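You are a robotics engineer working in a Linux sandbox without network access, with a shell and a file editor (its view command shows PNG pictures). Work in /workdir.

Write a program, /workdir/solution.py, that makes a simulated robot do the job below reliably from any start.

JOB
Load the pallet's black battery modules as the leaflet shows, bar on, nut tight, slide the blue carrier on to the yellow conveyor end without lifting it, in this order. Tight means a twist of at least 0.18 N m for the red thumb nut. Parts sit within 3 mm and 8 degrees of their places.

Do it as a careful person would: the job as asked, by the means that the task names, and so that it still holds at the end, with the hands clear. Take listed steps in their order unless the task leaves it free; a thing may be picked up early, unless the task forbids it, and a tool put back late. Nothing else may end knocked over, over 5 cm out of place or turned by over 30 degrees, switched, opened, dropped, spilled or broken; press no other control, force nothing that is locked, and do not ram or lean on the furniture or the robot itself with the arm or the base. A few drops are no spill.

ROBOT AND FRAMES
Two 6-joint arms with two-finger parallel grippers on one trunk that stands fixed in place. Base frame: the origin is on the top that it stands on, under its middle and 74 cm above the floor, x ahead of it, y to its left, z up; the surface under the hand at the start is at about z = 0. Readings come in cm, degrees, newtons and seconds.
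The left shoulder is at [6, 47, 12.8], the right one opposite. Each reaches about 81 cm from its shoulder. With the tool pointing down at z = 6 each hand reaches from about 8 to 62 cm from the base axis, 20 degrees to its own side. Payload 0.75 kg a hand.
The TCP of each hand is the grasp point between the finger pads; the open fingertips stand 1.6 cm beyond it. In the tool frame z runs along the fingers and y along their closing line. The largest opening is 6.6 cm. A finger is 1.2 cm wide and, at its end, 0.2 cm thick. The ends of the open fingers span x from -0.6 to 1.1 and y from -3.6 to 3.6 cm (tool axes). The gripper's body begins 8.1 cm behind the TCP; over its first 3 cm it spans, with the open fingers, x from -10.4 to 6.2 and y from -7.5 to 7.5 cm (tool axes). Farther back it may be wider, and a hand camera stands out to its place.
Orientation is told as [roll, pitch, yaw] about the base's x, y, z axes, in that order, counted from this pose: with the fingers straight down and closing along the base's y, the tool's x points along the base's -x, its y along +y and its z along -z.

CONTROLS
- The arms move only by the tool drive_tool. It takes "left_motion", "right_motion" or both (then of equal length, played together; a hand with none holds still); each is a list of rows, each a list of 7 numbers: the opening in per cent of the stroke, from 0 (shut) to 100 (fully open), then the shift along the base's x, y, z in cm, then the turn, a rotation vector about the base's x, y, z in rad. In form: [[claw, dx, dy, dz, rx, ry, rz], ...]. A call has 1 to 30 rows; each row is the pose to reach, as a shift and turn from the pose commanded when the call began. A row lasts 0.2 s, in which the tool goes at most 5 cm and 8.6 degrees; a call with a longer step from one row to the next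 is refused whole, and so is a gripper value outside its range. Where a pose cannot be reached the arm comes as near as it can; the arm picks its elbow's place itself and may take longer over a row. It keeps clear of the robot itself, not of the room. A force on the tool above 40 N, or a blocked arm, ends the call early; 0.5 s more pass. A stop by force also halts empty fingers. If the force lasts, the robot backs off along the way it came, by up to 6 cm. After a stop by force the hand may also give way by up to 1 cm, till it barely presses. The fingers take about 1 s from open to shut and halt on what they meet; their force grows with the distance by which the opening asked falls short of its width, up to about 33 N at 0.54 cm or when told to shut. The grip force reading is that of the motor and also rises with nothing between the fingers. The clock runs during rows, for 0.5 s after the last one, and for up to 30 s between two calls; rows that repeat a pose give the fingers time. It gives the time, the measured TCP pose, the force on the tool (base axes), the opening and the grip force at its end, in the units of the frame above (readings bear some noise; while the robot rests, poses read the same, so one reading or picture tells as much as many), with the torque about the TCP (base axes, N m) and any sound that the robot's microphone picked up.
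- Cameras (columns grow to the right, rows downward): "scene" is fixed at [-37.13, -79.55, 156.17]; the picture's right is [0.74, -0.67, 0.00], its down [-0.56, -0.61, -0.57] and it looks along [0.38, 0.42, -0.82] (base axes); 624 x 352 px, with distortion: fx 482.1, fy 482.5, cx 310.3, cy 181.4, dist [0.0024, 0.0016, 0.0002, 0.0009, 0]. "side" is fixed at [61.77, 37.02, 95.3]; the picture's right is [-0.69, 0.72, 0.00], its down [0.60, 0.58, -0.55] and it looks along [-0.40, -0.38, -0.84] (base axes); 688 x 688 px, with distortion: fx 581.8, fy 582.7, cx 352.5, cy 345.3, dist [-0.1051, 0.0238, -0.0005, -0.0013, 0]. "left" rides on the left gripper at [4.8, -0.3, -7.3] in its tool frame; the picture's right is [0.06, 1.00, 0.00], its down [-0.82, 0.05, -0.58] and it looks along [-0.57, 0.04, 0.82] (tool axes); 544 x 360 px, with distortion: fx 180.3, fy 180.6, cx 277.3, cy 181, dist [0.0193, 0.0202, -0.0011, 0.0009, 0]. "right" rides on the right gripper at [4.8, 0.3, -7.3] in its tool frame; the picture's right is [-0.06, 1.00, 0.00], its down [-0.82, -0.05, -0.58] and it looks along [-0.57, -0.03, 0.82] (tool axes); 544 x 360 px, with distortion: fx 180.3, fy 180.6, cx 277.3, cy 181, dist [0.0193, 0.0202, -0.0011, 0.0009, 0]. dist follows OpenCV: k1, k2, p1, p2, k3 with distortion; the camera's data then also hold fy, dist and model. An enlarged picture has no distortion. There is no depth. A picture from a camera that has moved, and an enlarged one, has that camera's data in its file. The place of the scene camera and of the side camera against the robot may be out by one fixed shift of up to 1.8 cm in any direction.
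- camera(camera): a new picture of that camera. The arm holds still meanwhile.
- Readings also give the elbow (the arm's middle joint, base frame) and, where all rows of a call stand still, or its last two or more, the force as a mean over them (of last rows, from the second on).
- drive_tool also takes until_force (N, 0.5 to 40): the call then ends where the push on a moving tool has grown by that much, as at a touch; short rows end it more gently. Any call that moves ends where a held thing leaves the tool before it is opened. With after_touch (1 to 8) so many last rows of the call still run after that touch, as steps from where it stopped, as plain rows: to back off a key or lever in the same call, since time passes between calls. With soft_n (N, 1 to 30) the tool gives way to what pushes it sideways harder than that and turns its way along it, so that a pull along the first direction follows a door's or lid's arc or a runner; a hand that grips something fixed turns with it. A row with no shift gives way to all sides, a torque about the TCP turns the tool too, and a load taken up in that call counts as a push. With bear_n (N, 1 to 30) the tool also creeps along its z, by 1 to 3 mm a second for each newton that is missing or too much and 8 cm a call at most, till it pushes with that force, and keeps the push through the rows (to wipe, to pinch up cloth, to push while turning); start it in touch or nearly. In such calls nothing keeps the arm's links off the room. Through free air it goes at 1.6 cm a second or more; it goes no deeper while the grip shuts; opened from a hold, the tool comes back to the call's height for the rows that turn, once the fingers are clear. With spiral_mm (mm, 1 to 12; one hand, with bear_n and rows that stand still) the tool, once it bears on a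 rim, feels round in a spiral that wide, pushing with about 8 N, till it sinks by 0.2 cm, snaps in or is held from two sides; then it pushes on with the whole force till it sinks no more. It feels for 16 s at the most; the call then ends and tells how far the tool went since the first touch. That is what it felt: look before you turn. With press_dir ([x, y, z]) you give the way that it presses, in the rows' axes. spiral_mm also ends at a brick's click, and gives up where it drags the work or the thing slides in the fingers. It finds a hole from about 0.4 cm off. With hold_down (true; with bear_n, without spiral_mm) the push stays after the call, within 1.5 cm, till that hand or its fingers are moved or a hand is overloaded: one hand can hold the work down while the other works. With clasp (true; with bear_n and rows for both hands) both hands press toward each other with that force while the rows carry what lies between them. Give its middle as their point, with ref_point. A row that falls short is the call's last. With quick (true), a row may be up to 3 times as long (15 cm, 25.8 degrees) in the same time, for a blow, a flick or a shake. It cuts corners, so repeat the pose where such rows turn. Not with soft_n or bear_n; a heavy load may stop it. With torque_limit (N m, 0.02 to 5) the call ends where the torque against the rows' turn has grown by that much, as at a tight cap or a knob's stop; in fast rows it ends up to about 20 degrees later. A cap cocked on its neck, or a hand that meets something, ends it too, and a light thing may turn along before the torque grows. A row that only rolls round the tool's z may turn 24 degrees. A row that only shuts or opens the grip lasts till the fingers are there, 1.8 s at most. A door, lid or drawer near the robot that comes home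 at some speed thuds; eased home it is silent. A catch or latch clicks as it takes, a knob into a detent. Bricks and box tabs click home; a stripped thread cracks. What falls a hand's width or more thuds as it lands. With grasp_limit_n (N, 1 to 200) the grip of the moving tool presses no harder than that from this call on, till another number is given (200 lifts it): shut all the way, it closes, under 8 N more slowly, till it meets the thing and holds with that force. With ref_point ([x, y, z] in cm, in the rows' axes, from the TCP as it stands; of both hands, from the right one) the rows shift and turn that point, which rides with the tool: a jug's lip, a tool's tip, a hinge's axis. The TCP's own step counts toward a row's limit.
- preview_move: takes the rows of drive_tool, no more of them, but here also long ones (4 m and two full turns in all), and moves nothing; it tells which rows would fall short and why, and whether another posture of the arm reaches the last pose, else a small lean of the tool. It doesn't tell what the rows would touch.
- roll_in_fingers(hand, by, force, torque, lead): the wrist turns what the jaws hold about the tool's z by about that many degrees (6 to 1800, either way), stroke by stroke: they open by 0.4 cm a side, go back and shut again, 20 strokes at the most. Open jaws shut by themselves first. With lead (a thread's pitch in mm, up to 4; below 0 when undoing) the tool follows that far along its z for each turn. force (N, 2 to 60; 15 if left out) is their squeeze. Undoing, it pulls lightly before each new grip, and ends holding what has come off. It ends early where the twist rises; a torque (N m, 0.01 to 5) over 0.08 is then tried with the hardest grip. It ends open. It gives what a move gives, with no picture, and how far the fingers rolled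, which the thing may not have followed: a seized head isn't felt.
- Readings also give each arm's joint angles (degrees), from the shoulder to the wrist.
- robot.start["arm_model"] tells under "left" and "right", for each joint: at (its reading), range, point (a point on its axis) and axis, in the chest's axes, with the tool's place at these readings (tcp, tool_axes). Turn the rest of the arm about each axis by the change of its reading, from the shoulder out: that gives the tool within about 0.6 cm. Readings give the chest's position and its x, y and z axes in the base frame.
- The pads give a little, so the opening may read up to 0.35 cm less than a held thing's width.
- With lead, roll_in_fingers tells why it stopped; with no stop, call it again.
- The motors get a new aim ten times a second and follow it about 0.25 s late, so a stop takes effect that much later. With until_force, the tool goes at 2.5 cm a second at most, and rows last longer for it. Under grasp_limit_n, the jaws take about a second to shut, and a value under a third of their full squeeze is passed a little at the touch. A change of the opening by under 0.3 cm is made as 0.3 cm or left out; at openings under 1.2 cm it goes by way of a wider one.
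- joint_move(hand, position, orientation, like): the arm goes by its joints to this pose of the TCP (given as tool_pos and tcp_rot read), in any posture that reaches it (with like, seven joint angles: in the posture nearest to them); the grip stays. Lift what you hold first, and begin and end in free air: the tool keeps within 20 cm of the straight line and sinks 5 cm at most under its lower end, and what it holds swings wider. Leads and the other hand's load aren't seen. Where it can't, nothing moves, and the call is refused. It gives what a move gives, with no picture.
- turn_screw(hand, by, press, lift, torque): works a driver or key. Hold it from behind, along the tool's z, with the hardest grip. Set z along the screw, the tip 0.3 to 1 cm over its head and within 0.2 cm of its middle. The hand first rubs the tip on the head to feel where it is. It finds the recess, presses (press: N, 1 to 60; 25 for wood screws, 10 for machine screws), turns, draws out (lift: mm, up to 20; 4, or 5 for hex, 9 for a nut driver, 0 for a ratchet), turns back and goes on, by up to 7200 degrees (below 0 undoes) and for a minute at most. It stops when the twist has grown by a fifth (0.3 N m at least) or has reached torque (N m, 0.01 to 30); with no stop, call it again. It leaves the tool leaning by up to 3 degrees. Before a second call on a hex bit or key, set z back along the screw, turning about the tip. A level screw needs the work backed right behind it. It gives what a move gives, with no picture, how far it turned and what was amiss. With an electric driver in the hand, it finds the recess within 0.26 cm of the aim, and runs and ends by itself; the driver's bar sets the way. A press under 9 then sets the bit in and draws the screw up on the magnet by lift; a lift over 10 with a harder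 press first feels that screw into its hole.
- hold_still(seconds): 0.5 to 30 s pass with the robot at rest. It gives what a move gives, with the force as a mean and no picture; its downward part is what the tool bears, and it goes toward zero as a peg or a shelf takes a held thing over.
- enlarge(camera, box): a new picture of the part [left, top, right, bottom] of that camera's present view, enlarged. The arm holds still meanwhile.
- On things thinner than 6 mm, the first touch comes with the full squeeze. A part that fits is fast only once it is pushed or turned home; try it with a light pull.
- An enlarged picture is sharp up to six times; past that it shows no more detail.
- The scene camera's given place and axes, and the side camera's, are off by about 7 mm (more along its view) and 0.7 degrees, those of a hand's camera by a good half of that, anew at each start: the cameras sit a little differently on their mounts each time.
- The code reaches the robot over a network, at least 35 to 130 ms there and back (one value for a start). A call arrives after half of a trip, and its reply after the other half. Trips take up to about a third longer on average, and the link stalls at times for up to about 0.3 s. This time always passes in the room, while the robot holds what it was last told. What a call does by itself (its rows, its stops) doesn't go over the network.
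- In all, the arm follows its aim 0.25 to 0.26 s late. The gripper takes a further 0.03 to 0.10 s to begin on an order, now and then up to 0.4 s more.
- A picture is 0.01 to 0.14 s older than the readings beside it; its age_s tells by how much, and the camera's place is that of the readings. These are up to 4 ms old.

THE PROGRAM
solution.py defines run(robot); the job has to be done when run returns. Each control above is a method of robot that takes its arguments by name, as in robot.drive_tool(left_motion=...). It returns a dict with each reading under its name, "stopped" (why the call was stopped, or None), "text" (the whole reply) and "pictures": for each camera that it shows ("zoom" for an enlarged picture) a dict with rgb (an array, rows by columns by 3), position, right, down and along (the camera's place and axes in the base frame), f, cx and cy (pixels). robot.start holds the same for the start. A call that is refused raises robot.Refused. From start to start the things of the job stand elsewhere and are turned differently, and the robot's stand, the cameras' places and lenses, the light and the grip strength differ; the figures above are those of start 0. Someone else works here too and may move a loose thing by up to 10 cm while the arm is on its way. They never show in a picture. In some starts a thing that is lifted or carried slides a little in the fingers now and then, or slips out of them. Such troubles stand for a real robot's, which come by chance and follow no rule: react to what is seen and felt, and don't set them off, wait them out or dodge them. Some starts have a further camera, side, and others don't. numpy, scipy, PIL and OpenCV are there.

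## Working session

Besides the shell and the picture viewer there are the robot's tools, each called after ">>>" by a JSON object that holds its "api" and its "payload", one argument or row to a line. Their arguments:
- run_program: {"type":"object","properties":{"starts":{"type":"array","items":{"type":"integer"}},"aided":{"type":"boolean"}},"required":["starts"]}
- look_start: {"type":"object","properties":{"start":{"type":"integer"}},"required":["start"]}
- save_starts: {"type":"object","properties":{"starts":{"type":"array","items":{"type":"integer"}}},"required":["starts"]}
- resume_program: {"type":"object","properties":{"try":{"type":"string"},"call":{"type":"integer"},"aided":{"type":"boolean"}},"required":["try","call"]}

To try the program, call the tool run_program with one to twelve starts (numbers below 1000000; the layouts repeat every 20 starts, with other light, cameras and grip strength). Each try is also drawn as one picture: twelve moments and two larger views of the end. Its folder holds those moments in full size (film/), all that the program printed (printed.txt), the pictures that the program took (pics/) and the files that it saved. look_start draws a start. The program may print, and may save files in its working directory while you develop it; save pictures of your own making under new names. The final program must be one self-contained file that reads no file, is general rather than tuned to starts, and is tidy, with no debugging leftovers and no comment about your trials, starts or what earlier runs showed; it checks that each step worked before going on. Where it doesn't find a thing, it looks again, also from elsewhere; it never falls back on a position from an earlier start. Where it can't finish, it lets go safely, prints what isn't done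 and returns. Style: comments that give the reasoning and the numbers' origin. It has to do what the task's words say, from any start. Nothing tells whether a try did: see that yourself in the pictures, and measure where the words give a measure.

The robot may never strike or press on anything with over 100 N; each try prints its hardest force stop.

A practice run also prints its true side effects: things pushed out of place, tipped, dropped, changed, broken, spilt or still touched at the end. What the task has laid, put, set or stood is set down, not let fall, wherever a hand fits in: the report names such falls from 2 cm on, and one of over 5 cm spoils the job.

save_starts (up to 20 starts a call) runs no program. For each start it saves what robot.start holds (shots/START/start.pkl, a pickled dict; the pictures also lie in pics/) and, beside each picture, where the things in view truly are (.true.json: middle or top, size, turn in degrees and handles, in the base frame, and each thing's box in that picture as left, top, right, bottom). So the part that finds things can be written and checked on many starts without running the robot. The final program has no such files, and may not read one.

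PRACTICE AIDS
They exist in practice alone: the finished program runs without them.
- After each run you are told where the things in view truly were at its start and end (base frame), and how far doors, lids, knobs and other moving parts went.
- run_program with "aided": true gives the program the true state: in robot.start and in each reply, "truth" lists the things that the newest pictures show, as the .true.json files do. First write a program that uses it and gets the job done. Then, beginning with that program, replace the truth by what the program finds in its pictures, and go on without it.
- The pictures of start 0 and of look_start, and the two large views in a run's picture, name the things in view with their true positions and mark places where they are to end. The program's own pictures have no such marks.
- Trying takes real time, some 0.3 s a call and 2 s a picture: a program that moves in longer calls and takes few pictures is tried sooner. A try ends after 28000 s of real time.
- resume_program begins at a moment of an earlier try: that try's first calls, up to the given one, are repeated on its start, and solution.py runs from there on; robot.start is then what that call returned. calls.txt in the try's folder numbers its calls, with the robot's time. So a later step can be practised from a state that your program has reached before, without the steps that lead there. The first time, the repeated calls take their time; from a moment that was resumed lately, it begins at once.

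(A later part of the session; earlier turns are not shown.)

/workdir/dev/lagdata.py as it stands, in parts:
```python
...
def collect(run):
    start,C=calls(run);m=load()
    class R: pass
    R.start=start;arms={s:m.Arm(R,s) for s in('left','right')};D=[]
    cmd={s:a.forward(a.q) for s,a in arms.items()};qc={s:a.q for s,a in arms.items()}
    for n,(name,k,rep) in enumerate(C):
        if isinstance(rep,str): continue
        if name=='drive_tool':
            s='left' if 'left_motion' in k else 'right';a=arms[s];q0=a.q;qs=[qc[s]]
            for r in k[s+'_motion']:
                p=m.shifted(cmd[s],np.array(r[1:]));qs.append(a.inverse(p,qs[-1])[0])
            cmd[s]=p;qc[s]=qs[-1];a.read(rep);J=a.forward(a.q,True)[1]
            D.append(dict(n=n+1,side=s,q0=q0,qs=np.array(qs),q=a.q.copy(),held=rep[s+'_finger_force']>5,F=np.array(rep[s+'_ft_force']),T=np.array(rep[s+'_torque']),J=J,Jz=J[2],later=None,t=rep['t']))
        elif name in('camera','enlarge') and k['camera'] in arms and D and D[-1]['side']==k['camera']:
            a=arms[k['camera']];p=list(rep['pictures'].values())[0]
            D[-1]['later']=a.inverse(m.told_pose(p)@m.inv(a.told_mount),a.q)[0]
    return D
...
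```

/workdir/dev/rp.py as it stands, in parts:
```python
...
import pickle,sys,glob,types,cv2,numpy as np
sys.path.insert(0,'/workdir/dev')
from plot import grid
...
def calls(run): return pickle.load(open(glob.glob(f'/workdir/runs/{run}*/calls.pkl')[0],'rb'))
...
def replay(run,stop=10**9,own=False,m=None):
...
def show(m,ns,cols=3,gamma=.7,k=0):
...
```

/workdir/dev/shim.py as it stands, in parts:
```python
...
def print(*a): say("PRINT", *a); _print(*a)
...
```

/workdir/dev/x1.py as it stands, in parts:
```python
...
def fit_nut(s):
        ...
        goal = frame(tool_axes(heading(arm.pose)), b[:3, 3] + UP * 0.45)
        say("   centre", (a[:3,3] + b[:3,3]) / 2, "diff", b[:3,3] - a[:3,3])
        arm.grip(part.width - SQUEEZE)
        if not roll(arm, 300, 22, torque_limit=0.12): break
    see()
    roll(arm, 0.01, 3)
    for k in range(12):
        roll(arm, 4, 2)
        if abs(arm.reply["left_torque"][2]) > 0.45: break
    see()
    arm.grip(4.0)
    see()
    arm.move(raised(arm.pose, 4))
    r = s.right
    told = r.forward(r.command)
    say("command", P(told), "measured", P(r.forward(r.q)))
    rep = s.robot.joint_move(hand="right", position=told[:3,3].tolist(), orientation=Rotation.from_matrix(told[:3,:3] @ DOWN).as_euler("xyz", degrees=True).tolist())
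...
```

>>> {"api": "run_program", "payload": {
  "starts": [26,21],
  "aided": true
}}

```text
start 26: the program ran to its end; ended at 466 s after 313 calls; force stops 0; side effects: none; picture: runs/011_start26/film.png
truly, at the start (base frame, cm): compact battery module middle [37.7, 46.6, 8.3], turned -110.0 degrees; compact battery module middle [37.4, 39.8, 8.3], turned -62.0 degrees; compact battery module middle [36.7, 33.1, 8.3], turned -129.0 degrees; compact battery module middle [36.2, 26.3, 8.3], turned -97.0 degrees; compact battery module middle [28.7, 47.1, 8.3], turned -79.0 degrees; compact battery module middle [28.2, 40.3, 8.3], turned -89.0 degrees; compact battery module middle [28.0, 33.6, 8.3], turned -111.0 degrees; compact battery module middle [27.6, 26.7, 8.3], turned -121.0 degrees; hold-down bar middle [48.6, -13.5, 5.5], turned -99.0 degrees; red thumb nut middle [46.1, -29.8, 5.7], turned -99.0 degrees; blue carrier middle [32.5, 4.8, 10.4], turned -90.0 degrees; conveyor roller middle [32.5, -39.6, 3.0], turned to 0.0 degrees (shut 0.0, open 360.0); conveyor roller middle [32.5, -34.5, 3.0], turned to 0.0 degrees (shut 0.0, open 360.0); shallow cardboard tray middle [32.6, 36.7, 5.0], turned -93.0 degrees; conveyor roller middle [32.5, -29.5, 3.0], turned to 0.0 degrees (shut 0.0, open 360.0); quarter pallet middle [32.6, 36.7, 1.8], turned -93.0 degrees
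truly, at the end (base frame, cm): compact battery module middle [28.5, 14.7, 9.7], turned -91.0 degrees; compact battery module middle [28.4, 1.5, 9.7], turned -90.0 degrees; compact battery module middle [36.5, 8.1, 9.7], turned -90.0 degrees; compact battery module middle [36.4, -5.1, 9.7], turned -90.0 degrees; compact battery module middle [28.5, 8.0, 9.7], turned -90.0 degrees; compact battery module middle [28.3, -5.1, 9.7], turned -91.0 degrees; compact battery module middle [36.6, 14.6, 9.7], turned -91.0 degrees; compact battery module middle [36.4, 1.4, 9.7], turned -91.0 degrees; hold-down bar middle [32.5, 4.7, 14.5], turned -84.0 degrees; red thumb nut middle [32.5, 4.7, 15.7], turned -145.0 degrees; blue carrier middle [32.5, 4.7, 10.4], turned -90.0 degrees; shallow cardboard tray middle [32.6, 36.7, 5.0], turned -93.0 degrees; conveyor roller middle [32.5, -39.6, 3.0], turned to 0.0 degrees (shut 0.0, open 360.0); quarter pallet middle [32.6, 36.7, 1.8], turned -93.0 degrees; conveyor roller middle [32.5, -34.5, 3.0], turned to 0.0 degrees (shut 0.0, open 360.0); conveyor roller middle [32.5, -29.5, 3.0], turned to 0.0 degrees (shut 0.0, open 360.0)
truly, parts that move: conveyor roller turns from 0 (shut) to 360 (open) degrees: 0 at the start, 0 to 0 on the way, 0 at the end; conveyor roller turns from 0 (shut) to 360 (open) degrees: 0 at the start, 0 to 0 on the way, 0 at the end; conveyor roller turns from 0 (shut) to 360 (open) degrees: 0 at the start, 0 to 0 on the way, 0 at the end; conveyor roller turns from 0 (shut) to 360 (open) degrees: 0 at the start, 0 to 0 on the way, 0 at the end; conveyor roller turns from 0 (shut) to 360 (open) degrees: 0 at the start, 0 to 0 on the way, 0 at the end; conveyor roller turns from 0 (shut) to 360 (open) degrees: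 0 at the start, 0 to 0 on the way, 0 at the end; conveyor roller turns from 0 (shut) to 360 (open) degrees: 0 at the start, 0 to 0 on the way, 0 at the end; conveyor roller turns from 0 (shut) to 360 (open) degrees: -0 at the start, -0 to 20.1 on the way, 20.1 at the end
Calibrated on 10 pictures, with a misfit of 0.9 sigma.
The nut is down on the bar, and tight with 0.29 N m.
Stopped: the loaded carrier isn't to be seen. Not done: sliding the carrier.

start 21: the program ran to its end; ended at 624 s after 401 calls; force stops 0; side effects: none; picture: runs/011_start21/film.png
truly, at the start (base frame, cm): compact battery module middle [34.0, 31.6, 8.3], turned -104.0 degrees; compact battery module middle [34.4, 24.8, 8.3], turned -56.0 degrees; compact battery module middle [34.4, 18.1, 8.3], turned -123.0 degrees; compact battery module middle [34.7, 11.2, 8.3], turned -91.0 degrees; compact battery module middle [25.0, 31.1, 8.3], turned -73.0 degrees; compact battery module middle [25.2, 24.3, 8.3], turned -83.0 degrees; compact battery module middle [25.7, 17.6, 8.3], turned -105.0 degrees; compact battery module middle [26.1, 10.7, 8.3], turned -115.0 degrees; hold-down bar middle [46.5, -39.4, 5.5], turned -85.0 degrees; red thumb nut middle [47.9, -55.9, 5.7], turned -85.0 degrees; blue carrier middle [32.5, -15.2, 10.4], turned -90.0 degrees; shallow cardboard tray middle [30.0, 21.2, 5.0], turned -87.0 degrees; quarter pallet middle [30.0, 21.2, 1.8], turned -87.0 degrees; conveyor roller middle [32.5, -29.3, 3.0], turned to 0.0 degrees (shut 0.0, open 360.0); conveyor roller middle [32.5, -34.3, 3.0], turned to 0.0 degrees (shut 0.0, open 360.0); loading leaflet middle [63.4, -15.2, 13.3], turned -89.0 degrees
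truly, at the end (base frame, cm): compact battery module middle [28.3, -35.6, 9.7], turned -91.0 degrees; compact battery module middle [28.4, -48.9, 9.7], turned -90.0 degrees; compact battery module middle [36.4, -42.2, 9.7], turned -90.0 degrees; compact battery module middle [36.3, -55.4, 9.7], turned -89.0 degrees; compact battery module middle [28.3, -42.3, 9.7], turned -90.0 degrees; compact battery module middle [28.4, -55.5, 9.7], turned -89.0 degrees; compact battery module middle [36.5, -35.6, 9.7], turned -88.0 degrees; compact battery module middle [36.3, -48.8, 9.7], turned -90.0 degrees; hold-down bar middle [32.4, -45.6, 14.5], turned -90.0 degrees; red thumb nut middle [32.4, -45.5, 15.7], turned -179.0 degrees; blue carrier middle [32.4, -45.5, 10.4], turned -90.0 degrees; conveyor roller middle [32.5, -39.4, 3.0], turned to 878.1 degrees (shut 0.0, open 360.0); conveyor roller middle [32.5, -44.4, 3.0], turned to 649.7 degrees (shut 0.0, open 360.0); conveyor roller middle [32.5, -34.3, 3.0], turned to 1110.9 degrees (shut 0.0, open 360.0); conveyor roller middle [32.5, -49.5, 3.0], turned to 417.8 degrees (shut 0.0, open 360.0); conveyor roller middle [32.5, -29.3, 3.0], turned to 1204.2 degrees (shut 0.0, open 360.0)
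truly, parts that move: conveyor roller turns from 0 (shut) to 360 (open) degrees: 0 at the start, 0 to 1204.2 on the way, 1204.2 at the end; conveyor roller turns from 0 (shut) to 360 (open) degrees: 0 at the start, 0 to 1114.1 on the way, 1110.9 at the end; conveyor roller turns from 0 (shut) to 360 (open) degrees: 0 at the start, 0 to 882.6 on the way, 878.1 at the end; conveyor roller turns from 0 (shut) to 360 (open) degrees: 0 at the start, 0 to 651.6 on the way, 649.7 at the end; conveyor roller turns from 0 (shut) to 360 (open) degrees: 0 at the start, 0 to 419.5 on the way, 417.8 at the end; conveyor roller turns from 0 (shut) to 360 (open) degrees: -0 at the start, -0 to -0 on the way, -0 at the end; conveyor roller turns from 0 (shut) to 360 (open) degrees: -0 at the start, -0 to -0 on the way, -0 at the end; conveyor roller turns from 0 (shut) to 360 (open) degrees: -0 at the start, -0 to -0 on the way, -0 at the end
Calibrated on 10 pictures, with a misfit of 0.8 sigma.
The nut is down on the bar, and tight with 0.27 N m.
Stopped: the carrier doesn't stay at the stop. Not done: sliding the carrier.
```

```bash
cd /workdir && ls runs/011_start26 && grep -n "see_load" runs/011_start26/log.txt | head; awk '/see_load/{f=1} f' runs/011_start26/log.txt | cut -c1-230
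```

```text
calls.pkl
calls.txt
film
film.png
log.txt
pics
printed.txt
solution.py
214:[177] see_load 186/0.78 147/0.66 151/0.71 [32.19  4.61  7.05] h0.3 t0.0| err [-0.31  0.21 -0.05] trueyaw 0 tilt 0
[177] see_load 186/0.78 147/0.66 151/0.71 [32.19  4.61  7.05] h0.3 t0.0| err [-0.31  0.21 -0.05] trueyaw 0 tilt 0
[178] move l t=253 to [25.01 41.   27.  ] h-0.0 t0.0 err [-0.39  0.22  0.07] 1.1deg F[ 2.7 -1.   1.5] w5.49
[179] move r t=255 to [ 33.72 -31.    32.  ] h30.0 t15.0 err [ 0.05  0.06 -0.08] 0.4deg F[-2.2 -2.6 -3.6] w5.49
[181] move r t=257 to [ 41.44 -17.82  30.  ] h-9.0 t0.0 err [-0.   -0.02 -0.14] 0.5deg F[-6.6 -5.  -5. ] w5.49
[182] note bar 168/1.00 168/1.00 48/1.00 90/0.57 90/0.57 90/0.58 90/0.58 86/0.57
        [ 48.44 -13.33   6.11] h-8.3 t0.0| err [-0.16  0.17  0.11] trueyaw -9 tilt 0
[183] move r t=263 to [ 48.41 -13.51   9.73] h81.7 t18.0 err [-0.08 -0.1  -0.  ] 0.6deg F[0.7 0.4 2.8] w5.92
[184] note bar 73/0.91 62/0.78 34/0.71 32/0.41 32/0.41 32/0.40 32/0.40 32/0.40
        [ 48.39 -13.34   6.09] h-8.3 t0.0| err [-0.21  0.16  0.09] trueyaw -9 tilt 0
[185] move r t=265 to [ 48.36 -13.52   6.31] h81.7 t18.0 err [-0.01 -0.03 -0.14] 0.5deg F[1.1 0.6 1.9] w5.92
[186] grip r 4.1 -> 4.97 f24.6
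[187] move r t=270 to [27.56  6.9  19.37] h90.6 t18.0 err [-0.12  0.15  0.33] 0.6deg F[-3.6 -8.9 -4.7] w4.97
[188] see_held bar 56/0.74 53/0.70 29/0.37 47/0.57 49/0.58 50/0.54 45/0.48 47/0.62 None | err [-0.25  0.2   0.  ] trueyaw 0 tilt 1
[188] see_stud 35/0.55 23/0.36 9/0.14 True [32.27  4.49  7.05] h0.3 t0.0| err [-0.23  0.09 -0.05] trueyaw 0 tilt 0
[189] move r t=272 to [32.26  4.28 19.07] h90.6 t18.0 err [ 0.   -0.12 -0.7 ] 0.5deg F[ 5.   7.9 -0.1] w4.97
[190] move r t=274 to [32.26  4.28 14.81] h90.6 t18.0 err [ 0.04 -0.1   0.27] 0.4deg F[4.8 8.  1.4] w4.97
[191] move r t=276 to [32.26  4.28 14.26] h90.6 t18.0 err [0.06 0.2  0.8 ] 1.6deg F[ 4.3  5.3 12.6] w4.97
[192] see_held bar 51/0.70 51/0.70 40/0.55 35/0.48 46/0.53 40/0.47 52/0.61 48/0.56 None | err [-0.3   0.21  0.08] trueyaw 0 tilt 0
[193] move r t=277 to [32.19  4.58 15.15] h90.6 t19.7 err [ 0.08 -0.05 -0.08] 0.3deg F[1.5 0.  3.8] w4.97
[194] grip r 5.9 -> 5.95 f0.1
[195] move r t=280 to [32.15  4.52 17.7 ] h90.5 t19.9 err [-0.1  -0.02 -0.38] 0.4deg F[-3.  -5.6 -2.6] w5.95
[196] move r t=284 to [ 36.92 -38.72  32.  ] h15.0 t15.0 err [-0.13  0.02  0.35] 0.6deg F[ 0.2 -0.3 -2.1] w5.95
[198] move r t=287 to [ 45.88 -30.96  30.  ] h90.0 t0.0 err [-0.08 -0.01 -0.03] 0.9deg F[-5.5 -3.  -4.8] w5.95
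[199] note nut 72/1.00 72/1.00 30/0.42 19/0.26 23/0.32 23/0.32 11/0.41 10/0.37
        [ 45.94 -29.5    6.37] h0.0 t0.0| err [-0.16  0.3  -0.03] trueyaw -9 tilt 0
[200] move r t=291 to [ 45.94 -29.5   10.07] h40.0 t0.0 err [-0.23 -0.03 -0.18] 0.3deg F[ 0.9 -0.1  2.3] w3.85
[201] note nut 72/1.00 72/1.00 12/0.17 10/0.17
        [ 46.01 -29.61   6.52] h-0.0 t0.0| err [-0.09  0.19  0.12] trueyaw -9 tilt 0
[202] move r t=293 to [ 46.01 -29.61   6.97] h40.0 t0.0 err [-0.01 -0.18  0.03] 0.2deg F[-0.2  0.9  1.4] w3.85
[203] move r t=294 to [ 46.01 -29.61   6.97] h40.0 t0.0 err [-0.01 -0.06 -0.05] 0.1deg F[-3.6 -2.   0.1] w3.85
[204] grip r 2.1 -> 2.8 f28.3
[205] move r t=300 to [14.99 -3.06 20.09] h40.0 t0.1 err [-0.12 -0.03  0.06] 0.3deg F[-1.  -5.5 -3. ] w2.8
[206] see_held nut 72/1.00 72/1.00 16/0.22 [14.81 -3.04 19.78] h0.1 t0.1 inhand [0.05 0.01 0.43] d[ 0.09 -0.03  0.03] [-0.1  0.2  0. ] | err [-0.19  0.06  0.08] trueyaw -8 tilt 0
[207] move r t=302 to [15.04 -2.98  3.33] h40.0 t0.2 err [-0.1  -0.12 -0.19] 0.4deg F[0.1 0.4 1.8] w2.8
[208] move r t=303 to [15.04 -2.98  1.48] h40.0 t0.2 err [ 0.01 -0.06  0.36] 0.3deg F[-0.6  0.  16.3] w2.8
[209] move r t=304 to [15.05 -3.04  1.84] h40.2 t0.2 err [ 0. -0.  0.] 0.2deg F[ 0.9  2.9 12.7] w2.8
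[210] grip r 3.9 -> 3.81 f0.0
[211] move r t=307 to [15.01 -3.27  4.13] h40.2 t0.4 err [ 0.06 -0.13 -0.19] 0.3deg F[-0.4  0.5 -2.6] w3.81
[212] move r t=312 to [ 25.01 -41.    27.  ] h-0.0 t0.0 err [-0.33 -0.19  0.24] 1.1deg F[ 0.2  1.  -3.6] w3.81
[213] move l t=316 to [15.01 -3.06  5.11] h-39.8 t0.0 err [-0.14  0.28 -0.11] 0.2deg F[ 0.7 -1.2  1.7] w3.81
[214] note nut 72/1.00 72/1.00
        [15.11 -2.85  1.24] h0.0 t0.0| err [-0.09  0.15 -0.16] trueyaw -8 tilt 0
[215] move l t=318 to [15.11 -2.85  1.69] h-39.8 t0.0 err [ 0.03 -0.02  0.06] 0.3deg F[ 0.8 -0.9  2. ] w3.81
[216] grip l 2.1 -> 2.9 f25.7
[217] move l t=323 to [33.67  3.32 20.2 ] h-39.9 t0.2 err [0.01 0.06 0.01] 0.4deg F[-4.5  6.6 -3.9] w2.9
[218] see_held nut 70/0.97 70/0.97 17/0.45 14/0.37 [33.75  3.56 19.74] h0.4 t0.2 inhand [0.02 0.14 0.45] d[-0.02  0.14 -0.06] [-0.3 -0.  -0. ] | err [-0.25  0.16  0.04] trueyaw -8 tilt 0
[218] see_stud 56/0.88 True [32.26  4.87  7.05] h0.3 t0.0| err [-0.24  0.17 -0.05] trueyaw 0 tilt 0
[219] move l t=324 to [32.18  4.76 19.15] h-39.9 t0.2 err [ 0.02 -0.02 -0.36] 0.5deg F[ 3.9 -6.4  1.8] w2.9
[220] move l t=326 to [32.18  4.76 17.35] h-39.9 t0.2 err [ 0.01 -0.04  0.32] 0.3deg F[ 3.8 -5.7  2.5] w2.9
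[221] move l t=327 to [32.18  4.76 16.8 ] h-39.9 t0.2 err [-0.    0.12  0.84] 1.7deg F[ 4.3 -6.5 11.2] w2.9
[222] see_held nut 72/1.00 72/1.00 9/0.14 [32.25  5.02 17.19] h0.4 t0.2 inhand [-0.01  0.13  0.44] d[-0.03 -0.01 -0.01] [-1.   1.5 -0. ] | err [-0.24  0.12  0.09] trueyaw -8 tilt 0
[223] move l t=328 to [32.15  4.93 17.64] h-39.8 t2.0 err [-0.02  0.03  0.01] 0.5deg F[ 4.1 -8.1  5.3] w2.9
[224] grip l 3.9 -> 3.88 f0.1
[225] roll -133 t=332 wrist -150 F[-1.8  2.7 -2.6] T0.04 w3.88
[226] see_nut 72/1.00 72/1.00 16/0.23 [32.15  4.92 17.28] h0.4 t0.0| err [-0.35 -0.08  0.18] trueyaw -8 tilt 0
[227] move l t=333 to [32.15  4.92 17.73] h93.3 t0.0 err [-0.2   0.04 -0.06] 0.8deg F[-3.4  6.1 -2.1] w3.88
[228] move l t=334 to [32.15  4.92 17.73] h93.3 t0.0 err [ 0.07  0.02 -0.08] 0.5deg F[ 2.6 -4.4  0.9] w3.88
[229] grip l 2.1 -> 2.83 f29.5
[230] roll 299 t=339 wrist 150 F[-1.7  0.5 -8.2] T0.03 w2.8
[231] grip l 3.9 -> 3.81 f0.0
[232] roll -300 t=344 wrist -150 F[-0.9  2.  -2.8] T-0.04 w3.81
[233] see_nut 69/0.96 69/0.96 14/0.19 [32.08  4.9  17.16] h0.4 t0.0| err [-0.42 -0.1   0.16] trueyaw 51 tilt 0
[234] move l t=346 to [32.08  4.9  17.61] h93.6 t0.0 err [-0.09 -0.16  0.01] 0.6deg F[-3.3  6.2 -2. ] w3.81
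[235] move l t=347 to [32.08  4.9  17.61] h93.6 t0.0 err [-0.13 -0.08 -0.02] 0.4deg F[ 1.3 -0.8  1.2] w3.81
[236] move l t=348 to [32.08  4.9  17.61] h93.6 t0.0 err [-0.17  0.02 -0.22] 0.5deg F[ 3.2 -6.1  1.9] w3.81
[237] move l t=349 to [32.08  4.9  17.61] h93.6 t0.0 err [ 0.02  0.02 -0.06] 0.1deg F[-0.8 -1.2 -2.5] w3.81
[238] grip l 2.1 -> 2.83 f23.8
[239] roll 299 t=354 wrist 150 F[ -2.4   2.3 -10.2] T0.07 w2.83
[240] grip l 3.9 -> 3.81 f0.0
[241] roll -300 t=359 wrist -150 F[ 0.7 -1.  -1.5] T0.0 w3.81
[242] see_nut 68/0.94 68/0.94 8/0.16 [32.18  4.9  17.05] h0.4 t0.0| err [-0.32 -0.1   0.15] trueyaw 111 tilt 0
[243] move l t=360 to [32.18  4.9  17.5 ] h93.7 t0.0 err [-0.26  0.12  0.01] 0.6deg F[ 1.6 -1.8  1.6] w3.81
[244] move l t=361 to [32.18  4.9  17.5 ] h93.7 t0.0 err [-0.21  0.12 -0.16] 0.4deg F[-2.5  2.7 -0.2] w3.81
[245] move l t=362 to [32.18  4.9  17.5 ] h93.7 t0.0 err [-0.1  -0.02 -0.26] 0.6deg F[-2.3  2.4 -1.2] w3.81
[246] move l t=363 to [32.18  4.9  17.5 ] h93.7 t0.0 err [ 0.1  -0.07 -0.04] 0.1deg F[ 1.  -2.6  0. ] w3.81
[247] grip l 2.1 -> 2.83 f23.3
[248] roll 300 t=368 wrist 150 F[-2.   3.5 -9.1] T0.02 w2.83
[249] grip l 3.9 -> 3.81 f0.0
[250] roll -300 t=374 wrist -150 F[-0.8  1.2 -2. ] T0.02 w3.81
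[251] see_nut 68/0.94 67/0.93 13/0.18 [32.1   4.88 16.96] h0.4 t0.0| err [-0.4  -0.12  0.16] trueyaw 172 tilt 0
[252] move l t=375 to [32.1   4.88 17.41] h93.8 t0.0 err [-0.18 -0.05 -0.02] 0.3deg F[ 3.7 -4.5  2. ] w3.81
[253] move l t=376 to [32.1   4.88 17.41] h93.8 t0.0 err [-0.16 -0.07  0.03] 0.2deg F[-3.3  5.9 -1.6] w3.81
[254] move l t=377 to [32.1   4.88 17.41] h93.8 t0.0 err [-0.1   0.05 -0.29] 0.3deg F[ 2.2 -4.9  2.2] w3.81
[255] move l t=378 to [32.1   4.88 17.41] h93.8 t0.0 err [0.1  0.05 0.1 ] 0.1deg F[-2.   2.9 -2.6] w3.81
[256] grip l 2.1 -> 2.83 f23.4
[257] roll 300 t=383 wrist 150 F[-2.2  3.2 -3.2] T0.0 w2.83
[258] grip l 3.9 -> 3.81 f0.0
[259] roll -300 t=388 wrist -150 F[-0.8  1.5 -2.8] T0.0 w3.81
[260] see_nut 71/0.99 69/0.96 18/0.25 [32.11  4.87 16.84] h0.4 t0.0| err [-0.39 -0.13  0.14] trueyaw 231 tilt 0
[261] move l t=389 to [32.11  4.87 17.29] h93.6 t0.0 err [-0.12  0.01 -0.28] 0.8deg F[ 3.7 -6.8  1.1] w3.81
[262] move l t=390 to [32.11  4.87 17.29] h93.6 t0.0 err [-0.12 -0.02  0.09] 0.4deg F[-0.8  0.3 -1.4] w3.81
[263] move l t=391 to [32.11  4.87 17.29] h93.6 t0.0 err [-0.06  0.08 -0.17] 0.5deg F[ 3.4 -6.8  0.4] w3.81
[264] move l t=392 to [32.11  4.87 17.29] h93.6 t0.0 err [0.01 0.02 0.01] 0.1deg F[-2.5  3.1 -1.7] w3.81
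[265] grip l 2.1 -> 2.83 f23.6
[266] roll 300 t=398 wrist 150 F[-0.4  4.5 -1.2] T0.05 w2.8
[267] grip l 3.9 -> 3.81 f0.0
[268] roll -300 t=403 wrist -150 F[ 0.6 -1.3 -0.5] T0.0 w3.81
[269] see_nut 72/1.00 72/1.00 16/0.24 [32.1   4.88 16.75] h0.4 t0.0| err [-0.4  -0.12  0.15] trueyaw -69 tilt 0
[270] move l t=404 to [32.1   4.88 17.2 ] h93.4 t0.0 err [-0.19  0.11  0.4 ] 0.7deg F[ 4. -6.  1.] w3.81
[271] move l t=405 to [32.1   4.88 17.2 ] h93.4 t0.0 err [-0.17  0.07  0.74] 0.9deg F[-3.1  4.6 -2. ] w3.81
[272] move l t=406 to [32.1   4.88 17.2 ] h93.4 t0.0 err [-0.06 -0.03  0.05] 0.1deg F[-3.6  5.3 -1.4] w3.81
[273] grip l 2.1 -> 2.83 f24.1
[274] roll 299 t=411 wrist 150 F[-1.1  1.4  1.9] T0.03 w2.83
[275] grip l 3.9 -> 3.81 f0.2
[276] roll -300 t=417 wrist -150 F[-0.9  3.2 -1.5] T-0.03 w3.81
[277] see_nut 72/1.00 72/1.00 12/0.17 [32.13  4.88 16.64] h0.4 t0.0| err [-0.37 -0.12  0.14] trueyaw -9 tilt 0
[278] move l t=418 to [32.13  4.88 17.09] h93.5 t0.0 err [-0.45  0.15  0.31] 0.6deg F[ 4.1 -7.8  1.3] w3.81
[279] move l t=419 to [32.13  4.88 17.09] h93.5 t0.0 err [-0.37  0.17  0.33] 0.3deg F[-2.1  3.8 -0.6] w3.81
[280] move l t=420 to [32.13  4.88 17.09] h93.5 t0.0 err [ 0.08 -0.04  0.34] 0.6deg F[-4.   5.3 -2.3] w3.81
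[281] move l t=421 to [32.13  4.88 17.09] h93.5 t0.0 err [-0.01  0.19 -0.2 ] 0.4deg F[-2.7  3.7 -0.4] w3.81
[282] grip l 2.1 -> 2.83 f24.0
[283] roll 300 t=426 wrist 150 F[-1.7 -0.9  4.1] T0.05 w2.83
[284] grip l 3.9 -> 3.81 f0.0
[285] roll -300 t=431 wrist -150 F[-0.6 -0.3  1.6] T-0.01 w3.81
[286] see_nut 72/1.00 72/1.00 9/0.13 [32.15  4.9  16.52] h0.4 t0.0| err [-0.35 -0.1   0.12] trueyaw 51 tilt 0
[287] move l t=432 to [32.15  4.9  16.97] h93.4 t0.0 err [-0.12  0.18 -0.02] 0.4deg F[ 4.4 -5.9  1.1] w3.81
[288] move l t=433 to [32.15  4.9  16.97] h93.4 t0.0 err [-0.17  0.15  0.26] 0.4deg F[-2.9  5.1 -3.3] w3.81
[289] move l t=434 to [32.15  4.9  16.97] h93.4 t0.0 err [ 0.05 -0.03  0.25] 0.3deg F[-3.7  5.4 -1.2] w3.81
[290] grip l 2.1 -> 2.8 f28.4
[291] STOPPED drive_tool stopped in row 7 (left hand): the torque grew by the amount asked; the commanded pose is now the measured one
[291] roll 300 t=438 wrist -57 F[ 2.4 -3.8  8.4] T-0.16 w2.8
[292] roll 5 t=439 wrist -52 F[0.1 1.6 0.1] T0.22 w2.8
[293] roll 5 t=440 wrist -47 F[-0.6 -0.6 -1. ] T0.27 w2.8
[294] roll 5 t=441 wrist -42 F[-0.3  0.2  0. ] T0.38 w2.8
[295] roll -3 t=442 wrist -45 F[ 0.   0.5 -1.6] T-0.24 w2.8
[296] grip l 3.9 -> 3.81 f0.0
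[297] see_nut 72/1.00 72/1.00 11/0.17 [32.17  4.85 16.46] h0.4 t0.0| err [-0.33  0.15  0.06] trueyaw -55 tilt 0
[297] PRINT The nut is down on the bar, and tight with 0.29 N m.
[298] move l t=446 to [32.06  4.78 21.22] h-9.5 t0.8 err [ 0.11 -0.15 -0.26] 0.2deg F[-3.6  5.6 -2.7] w3.81
[299] roll 45 t=447 wrist -0 F[-3.9  6.5 -3.1] T0.02 w3.81
[300] move l t=448 to [32.11  4.63 20.98] h-54.3 t1.3 err [ 0.01 -0.01  0.05] 0.3deg F[-3.4  5.6 -2.4] w3.81
[301] renew_command l unsure False slack [ 0.12  0.55  0.19 -0.12 -0.1  -0.16]
[302] move l t=452 to [25.01 41.   27.  ] h-0.0 t0.0 err [-0.33  0.04 -0.18] 0.1deg F[ 3.1 -1.   1.1] w3.81
[303] move r t=454 to [ 31.35 -28.88  30.  ] h0.3 t0.0 err [-0.06  0.08 -0.33] 0.6deg F[-3.1 -2.7 -4. ] w3.81
[304] find_end 91/0.65 122/0.88 94/0.68 43/0.90 [ 32.34 -24.8    7.05] h0.3 t0.0
[305] move r t=456 to [27.08 -5.81 30.  ] h0.3 t0.0 err [-0.17 -0.33 -0.14] 0.7deg F[-4.  -6.6 -6. ] w3.81
[307] move r t=458 to [30.99 -7.66 30.  ] h0.3 t0.0 err [-0.11  0.16 -0.04] 0.5deg F[-3.4 -7.  -5.2] w3.81
[309] move r t=459 to [24.23 -4.43 30.  ] h0.3 t0.0 err [-0.08  0.06 -0.56] 0.5deg F[1.9 2.2 0.4] w3.81
[310] PRINT Stopped: the loaded carrier isn't to be seen. Not done: sliding the carrier.
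[311] grip l 4.7 -> 4.72 f0.0
[312] grip r 4.7 -> 4.72 f0.0
[313] move r t=466 to [ 25.01 -41.    27.  ] h-0.0 t0.0 err [-0.33 -0.24  0.35] 1.1deg F[2.6 1.8 1.2] w4.72
```

View /workdir/runs/011_start21/film.png

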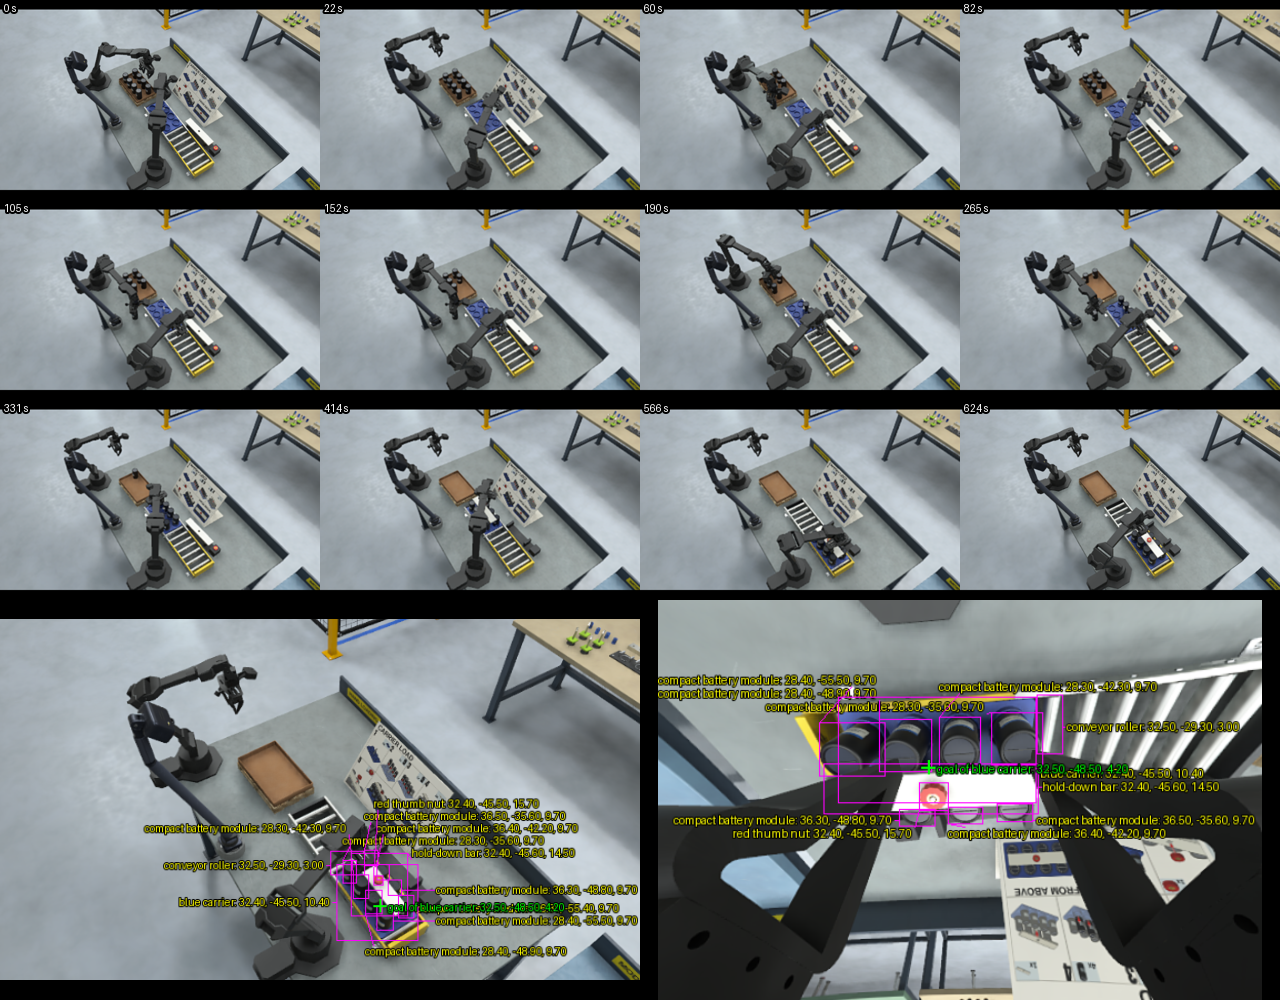

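```bash
cd /workdir && awk '/nut is down/{f=1} f' runs/011_start21/log.txt | cut -c1-200; grep -B12 "nut is down" runs/011_start21/log.txt | cut -c1-200; cat > dev/q1.py <<'E'
import sys; sys.path.insert(0,'/workdir/dev')
from rp import *
st,C=calls('011_start26')
for n in range(283,299):
    nm,k,r=C[n-1]
    if nm=='drive_tool': print(n,r['left_joint angles'],r['left_torque'],r['left_grip_width'],r['left_tcp_rot'],np.degrees(k['left_motion'][-1][4:]).round(1))
m=replay('011_start26',own=True)
show(m,[304,306,308,310],2)
E
python3 dev/q1.py
```

```text
[356] PRINT The nut is down on the bar, and tight with 0.27 N m.
[357] move r t=540 to [ 32.88 -16.72  21.12] h-13.8 t1.5 err [ 0.05  0.1  -0.22] 0.4deg F[ 0.1  0.  -2.5] w3.85
[358] roll -65 t=541 wrist 0 F[ 0.  -0.6 -2.4] T0.0 w3.85
[359] move r t=542 to [ 32.93 -16.65  21.  ] h50.9 t1.4 err [-0.    0.01  0.04] 0.5deg F[ 0.4  0.7 -2.7] w3.85
[360] renew_command r unsure False slack [ 0.12 -1.    0.13 -0.12 -0.2   0.16]
[361] move r t=546 to [ 31.78 -49.14  30.  ] h0.4 t0.0 err [ 0.13 -0.05 -0.3 ] 0.8deg F[-2.9 -0.1 -4.1] w3.85
[362] find_end 72/0.61 117/0.97 80/0.67 44/0.98 [ 33.12 -44.77   7.05] h0.4 t0.0
[363] move r t=549 to [ 32.91 -15.38  30.  ] h0.4 t0.0 err [ 0.14  0.05 -0.38] 0.6deg F[-4.3 -4.8 -4.5] w3.85
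[364] see_load 186/0.74 144/0.67 145/0.61 [ 32.63 -16.73   7.05] h0.4 t0.0| err [ 0.33  0.07 -0.05] trueyaw 0 tilt 0
[365] move r t=553 to [ 32.68 -23.33  17.73] h90.4 t0.0 err [-0.01 -0.06 -0.31] 0.7deg F[-0.6  0.   1.7] w6.6
[366] move r t=554 to [ 32.68 -23.33  15.73] h90.4 t0.0 err [-0.01  0.06 -0.04] 0.2deg F[1.6 0.1 2.4] w6.6
[367] grip r 4.1 -> 4.95 f18.3
[368] move r t=562 to [ 33.13 -50.33  15.34] h90.6 t0.0 err [-0.07  0.09  0.16] 0.6deg F[-11.    1.7   7.5] w4.95
[369] move r t=564 to [ 33.14 -51.93  15.34] h90.6 t0.0 err [-0.07  0.02  0.14] 0.5deg F[-9.2  2.6  8.8] w4.95
[370] grip r 6.6 -> 6.54 f0.1
[371] move r t=567 to [ 33.26 -51.99  18.19] h90.8 t0.2 err [-0.1  -0.07 -0.14] 0.2deg F[-0.1 -1.  -3.3] w6.55
[372] move r t=571 to [ 33.31 -45.31  30.  ] h0.4 t0.0 err [ 0.07  0.02 -0.3 ] 0.7deg F[-3.4 -0.7 -3.2] w6.55
[373] see_load 173/0.72 143/0.65 131/0.59 [ 32.96 -45.39   7.05] h0.4 t0.0| err [ 0.56  0.21 -0.05] trueyaw 0 tilt 0
[374] move r t=575 to [ 33.01 -51.99  17.73] h90.4 t0.0 err [-0.05 -0.03 -0.25] 0.4deg F[0.2 0.  2. ] w6.55
[375] move r t=577 to [ 33.01 -51.99  15.73] h90.4 t0.0 err [ 0.01  0.08 -0.04] 0.5deg F[0.3 0.4 1.3] w6.55
[376] grip r 4.1 -> 4.95 f19.6
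[377] move r t=580 to [ 33.19 -50.28  15.34] h90.5 t0.3 err [-0.1  -0.27  0.18] 0.3deg F[-1.1 -2.5  7.8] w4.95
[378] move r t=581 to [ 33.2  -51.88  15.34] h90.5 t0.3 err [-0.06  0.04  0.18] 0.3deg F[-6.9  1.8  9.8] w4.95
[379] grip r 6.6 -> 6.6 f0.1
[380] move r t=584 to [ 33.21 -51.89  18.05] h90.8 t1.0 err [-0.06 -0.04 -0.02] 0.1deg F[ 0.1  0.2 -2.5] w6.6
[381] move r t=588 to [ 33.36 -45.33  30.  ] h0.4 t0.0 err [ 0.09 -0.05 -0.31] 0.7deg F[-3.  -0.2 -3.4] w6.6
[382] see_load 176/0.73 144/0.65 130/0.58 [ 33.   -45.35   7.05] h0.4 t0.0| err [ 0.6   0.15 -0.05] trueyaw 0 tilt 0
[383] move r t=592 to [ 33.05 -51.95  17.73] h90.4 t0.0 err [ 0.08 -0.01 -0.23] 0.5deg F[0.6 0.3 1.8] w6.6
[384] move r t=594 to [ 33.05 -51.95  15.73] h90.4 t0.0 err [-0.11 -0.   -0.02] 0.1deg F[-0.5 -1.4  2. ] w6.6
[385] grip r 4.1 -> 4.95 f18.6
[386] move r t=597 to [ 33.1  -50.37  15.47] h90.9 t0.1 err [-0.1  -0.19  0.19] 0.6deg F[ 2.7 -1.7  5.3] w4.95
[387] move r t=598 to [ 33.11 -51.97  15.47] h90.9 t0.1 err [-0.07  0.    0.21] 0.2deg F[-6.4  1.9  9.2] w4.95
[388] grip r 6.6 -> 6.54 f0.0
[389] move r t=601 to [ 33.16 -52.05  18.29] h90.9 t0.5 err [-0.07 -0.06 -0.03] 0.1deg F[ 0.4  0.6 -2.6] w6.55
[390] move r t=605 to [ 33.37 -45.38  30.  ] h0.4 t0.0 err [ 0.05 -0.04 -0.23] 0.8deg F[-3.4 -1.2 -3.2] w6.55
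[391] see_load 179/0.74 146/0.67 134/0.60 [ 32.95 -45.38   7.05] h0.4 t0.0| err [ 0.55  0.22 -0.05] trueyaw 0 tilt 0
[392] move r t=609 to [ 33.   -51.98  17.73] h90.4 t0.0 err [-0.01 -0.05 -0.27] 0.4deg F[-0.2 -0.4  1.6] w6.55
[393] move r t=610 to [ 33.   -51.98  15.73] h90.4 t0.0 err [-0.05  0.04  0.02] 0.4deg F[ 0.1 -1.4  3.2] w6.55
[394] grip r 4.1 -> 4.95 f19.9
[395] move r t=613 to [ 33.15 -50.3   15.5 ] h90.6 t0.4 err [-0.12 -0.35  0.19] 0.3deg F[-1.4 -1.4 13.2] w4.95
[396] move r t=615 to [ 33.17 -51.9   15.5 ] h90.6 t0.4 err [-0.11  0.03  0.2 ] 0.2deg F[-11.6   2.3   8.9] w4.95
[397] grip r 6.6 -> 6.6 f0.0
[398] move r t=618 to [ 33.3  -51.93  18.45] h90.8 t0.3 err [-0.15 -0.04 -0.03] 0.1deg F[-0.4  0.5 -4. ] w6.6
[398] PRINT Stopped: the carrier doesn't stay at the stop. Not done: sliding the carrier.
[399] grip l 6.4 -> 6.37 f0.0
[400] grip r 6.6 -> 6.6 f0.0
[401] move r t=624 to [ 24.99 -41.    27.  ] h-0.0 t0.0 err [-0.1  -0.08  0.06] 0.3deg F[ 0.4 -0.4 -2.1] w6.6
[346] move r t=527 to [ 32.56 -16.61  17.07] h-159.4 t0.0 err [-0.03 -0.05  0.02] 0.3deg F[ 0.  -0.9 -3.2] w3.83
[347] grip r 2.1 -> 2.83 f17.4
[348] STOPPED drive_tool stopped in row 12 (right hand): the torque grew by the amount asked; the commanded pose is now the measured one
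[348] roll 300 t=531 wrist 43 F[0.5 1.1 2.3] T-0.16 w2.85
[349] roll 5 t=532 wrist 48 F[-0.3 -1.3  0.8] T0.19 w2.85
[350] roll 5 t=533 wrist 53 F[ 0.4 -1.   2. ] T0.25 w2.85
[351] roll 5 t=534 wrist 58 F[ 0.9 -0.6  0.9] T0.25 w2.85
[352] roll 5 t=535 wrist 63 F[-0.5 -0.4  0. ] T0.28 w2.85
[353] roll 5 t=536 wrist 68 F[0.4 0.  0. ] T0.29 w2.85
[354] roll -3 t=537 wrist 65 F[-2.4 -1.5  0.3] T-0.23 w2.85
[355] grip r 3.9 -> 3.85 f0.0
[356] see_nut 72/1.00 72/1.00 10/0.15 [ 32.61 -16.74  16.47] h0.4 t0.0| err [0.31 0.06 0.07] trueyaw -89 tilt 0
[356] PRINT The nut is down on the bar, and tight with 0.27 N m.
283 [59.0, 29.7, 0.0, 59.5, -1.8, 91.1, -149.0] [0.28, -0.11, 0.05] 2.83 [-1.7, 0.6, 152.0] [  10.4   -1.7 -299.5]
284 [59.0, 29.7, 0.0, 59.5, -1.8, 91.1, -149.7] [0.04, 0.1, 0.02] 3.81 [-1.7, 0.6, 151.4] [0. 0. 0.]
285 [59.0, 29.2, 0.0, 60.4, -1.8, 89.9, 149.4] [0.0, -0.07, -0.01] 3.81 [-1.8, -0.6, 90.5] [-10.2   1.8 299.8]
287 [59.1, 27.8, 0.0, 62.1, -2.2, 88.4, 150.1] [0.09, 0.06, -0.02] 3.81 [-2.7, 0.3, 91.0] [-2.3 -1.5 -0. ]
288 [59.0, 27.7, 0.0, 61.6, -1.9, 88.9, 150.0] [-0.1, -0.06, -0.01] 3.81 [-2.5, 0.5, 91.0] [ 1.2  1.  -0.1]
289 [59.0, 28.7, 0.0, 60.0, -2.1, 89.9, 150.0] [-0.09, -0.02, 0.01] 3.81 [-2.5, 0.1, 91.1] [ 0.5  0.  -0.1]
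290 [59.0, 28.8, 0.0, 59.9, -2.0, 90.0, 150.0] [0.09, 0.23, 0.05] 2.8 [-2.4, 0.1, 91.1] [0. 0. 0.]
291 [58.9, 28.8, 0.0, 59.9, -1.3, 89.7, 57.1] [0.11, -0.01, -0.16] 2.8 [-0.6, -2.0, -1.7] [  13.1   -5.3 -299.3]
292 [58.9, 28.8, 0.0, 60.0, -1.3, 89.7, 55.2] [-0.05, -0.03, 0.22] 2.8 [-0.5, -2.0, -3.6] [ 0.2 -0.1 -5. ]
293 [58.9, 28.8, 0.0, 60.0, -1.2, 89.7, 50.1] [0.14, -0.04, 0.27] 2.8 [-0.4, -2.0, -8.7] [ 0.2 -0.1 -5. ]
294 [58.8, 28.8, 0.0, 60.0, -1.2, 89.7, 45.2] [-0.01, -0.05, 0.38] 2.8 [-0.2, -2.0, -13.6] [ 0.2 -0.1 -5. ]
295 [58.8, 28.8, 0.0, 60.0, -1.2, 89.8, 45.3] [0.01, -0.12, -0.24] 2.8 [-0.2, -1.9, -13.5] [-0.1  0.1  3. ]
296 [58.8, 28.8, 0.0, 59.9, -1.1, 90.0, 46.7] [-0.06, -0.08, -0.01] 3.81 [-0.1, -1.7, -12.0] [0. 0. 0.]
298 [58.8, 30.5, 0.0, 49.9, -1.0, 98.4, 46.7] [-0.06, -0.07, 0.01] 3.81 [-0.1, -1.6, -11.8] [0.6 0.5 0.5]
Calibrated on 10 pictures, with a misfit of 0.9 sigma.
The nut is down on the bar, and tight with 0.29 N m.
Stopped: the loaded carrier isn't to be seen. Not done: sliding the carrier.
```

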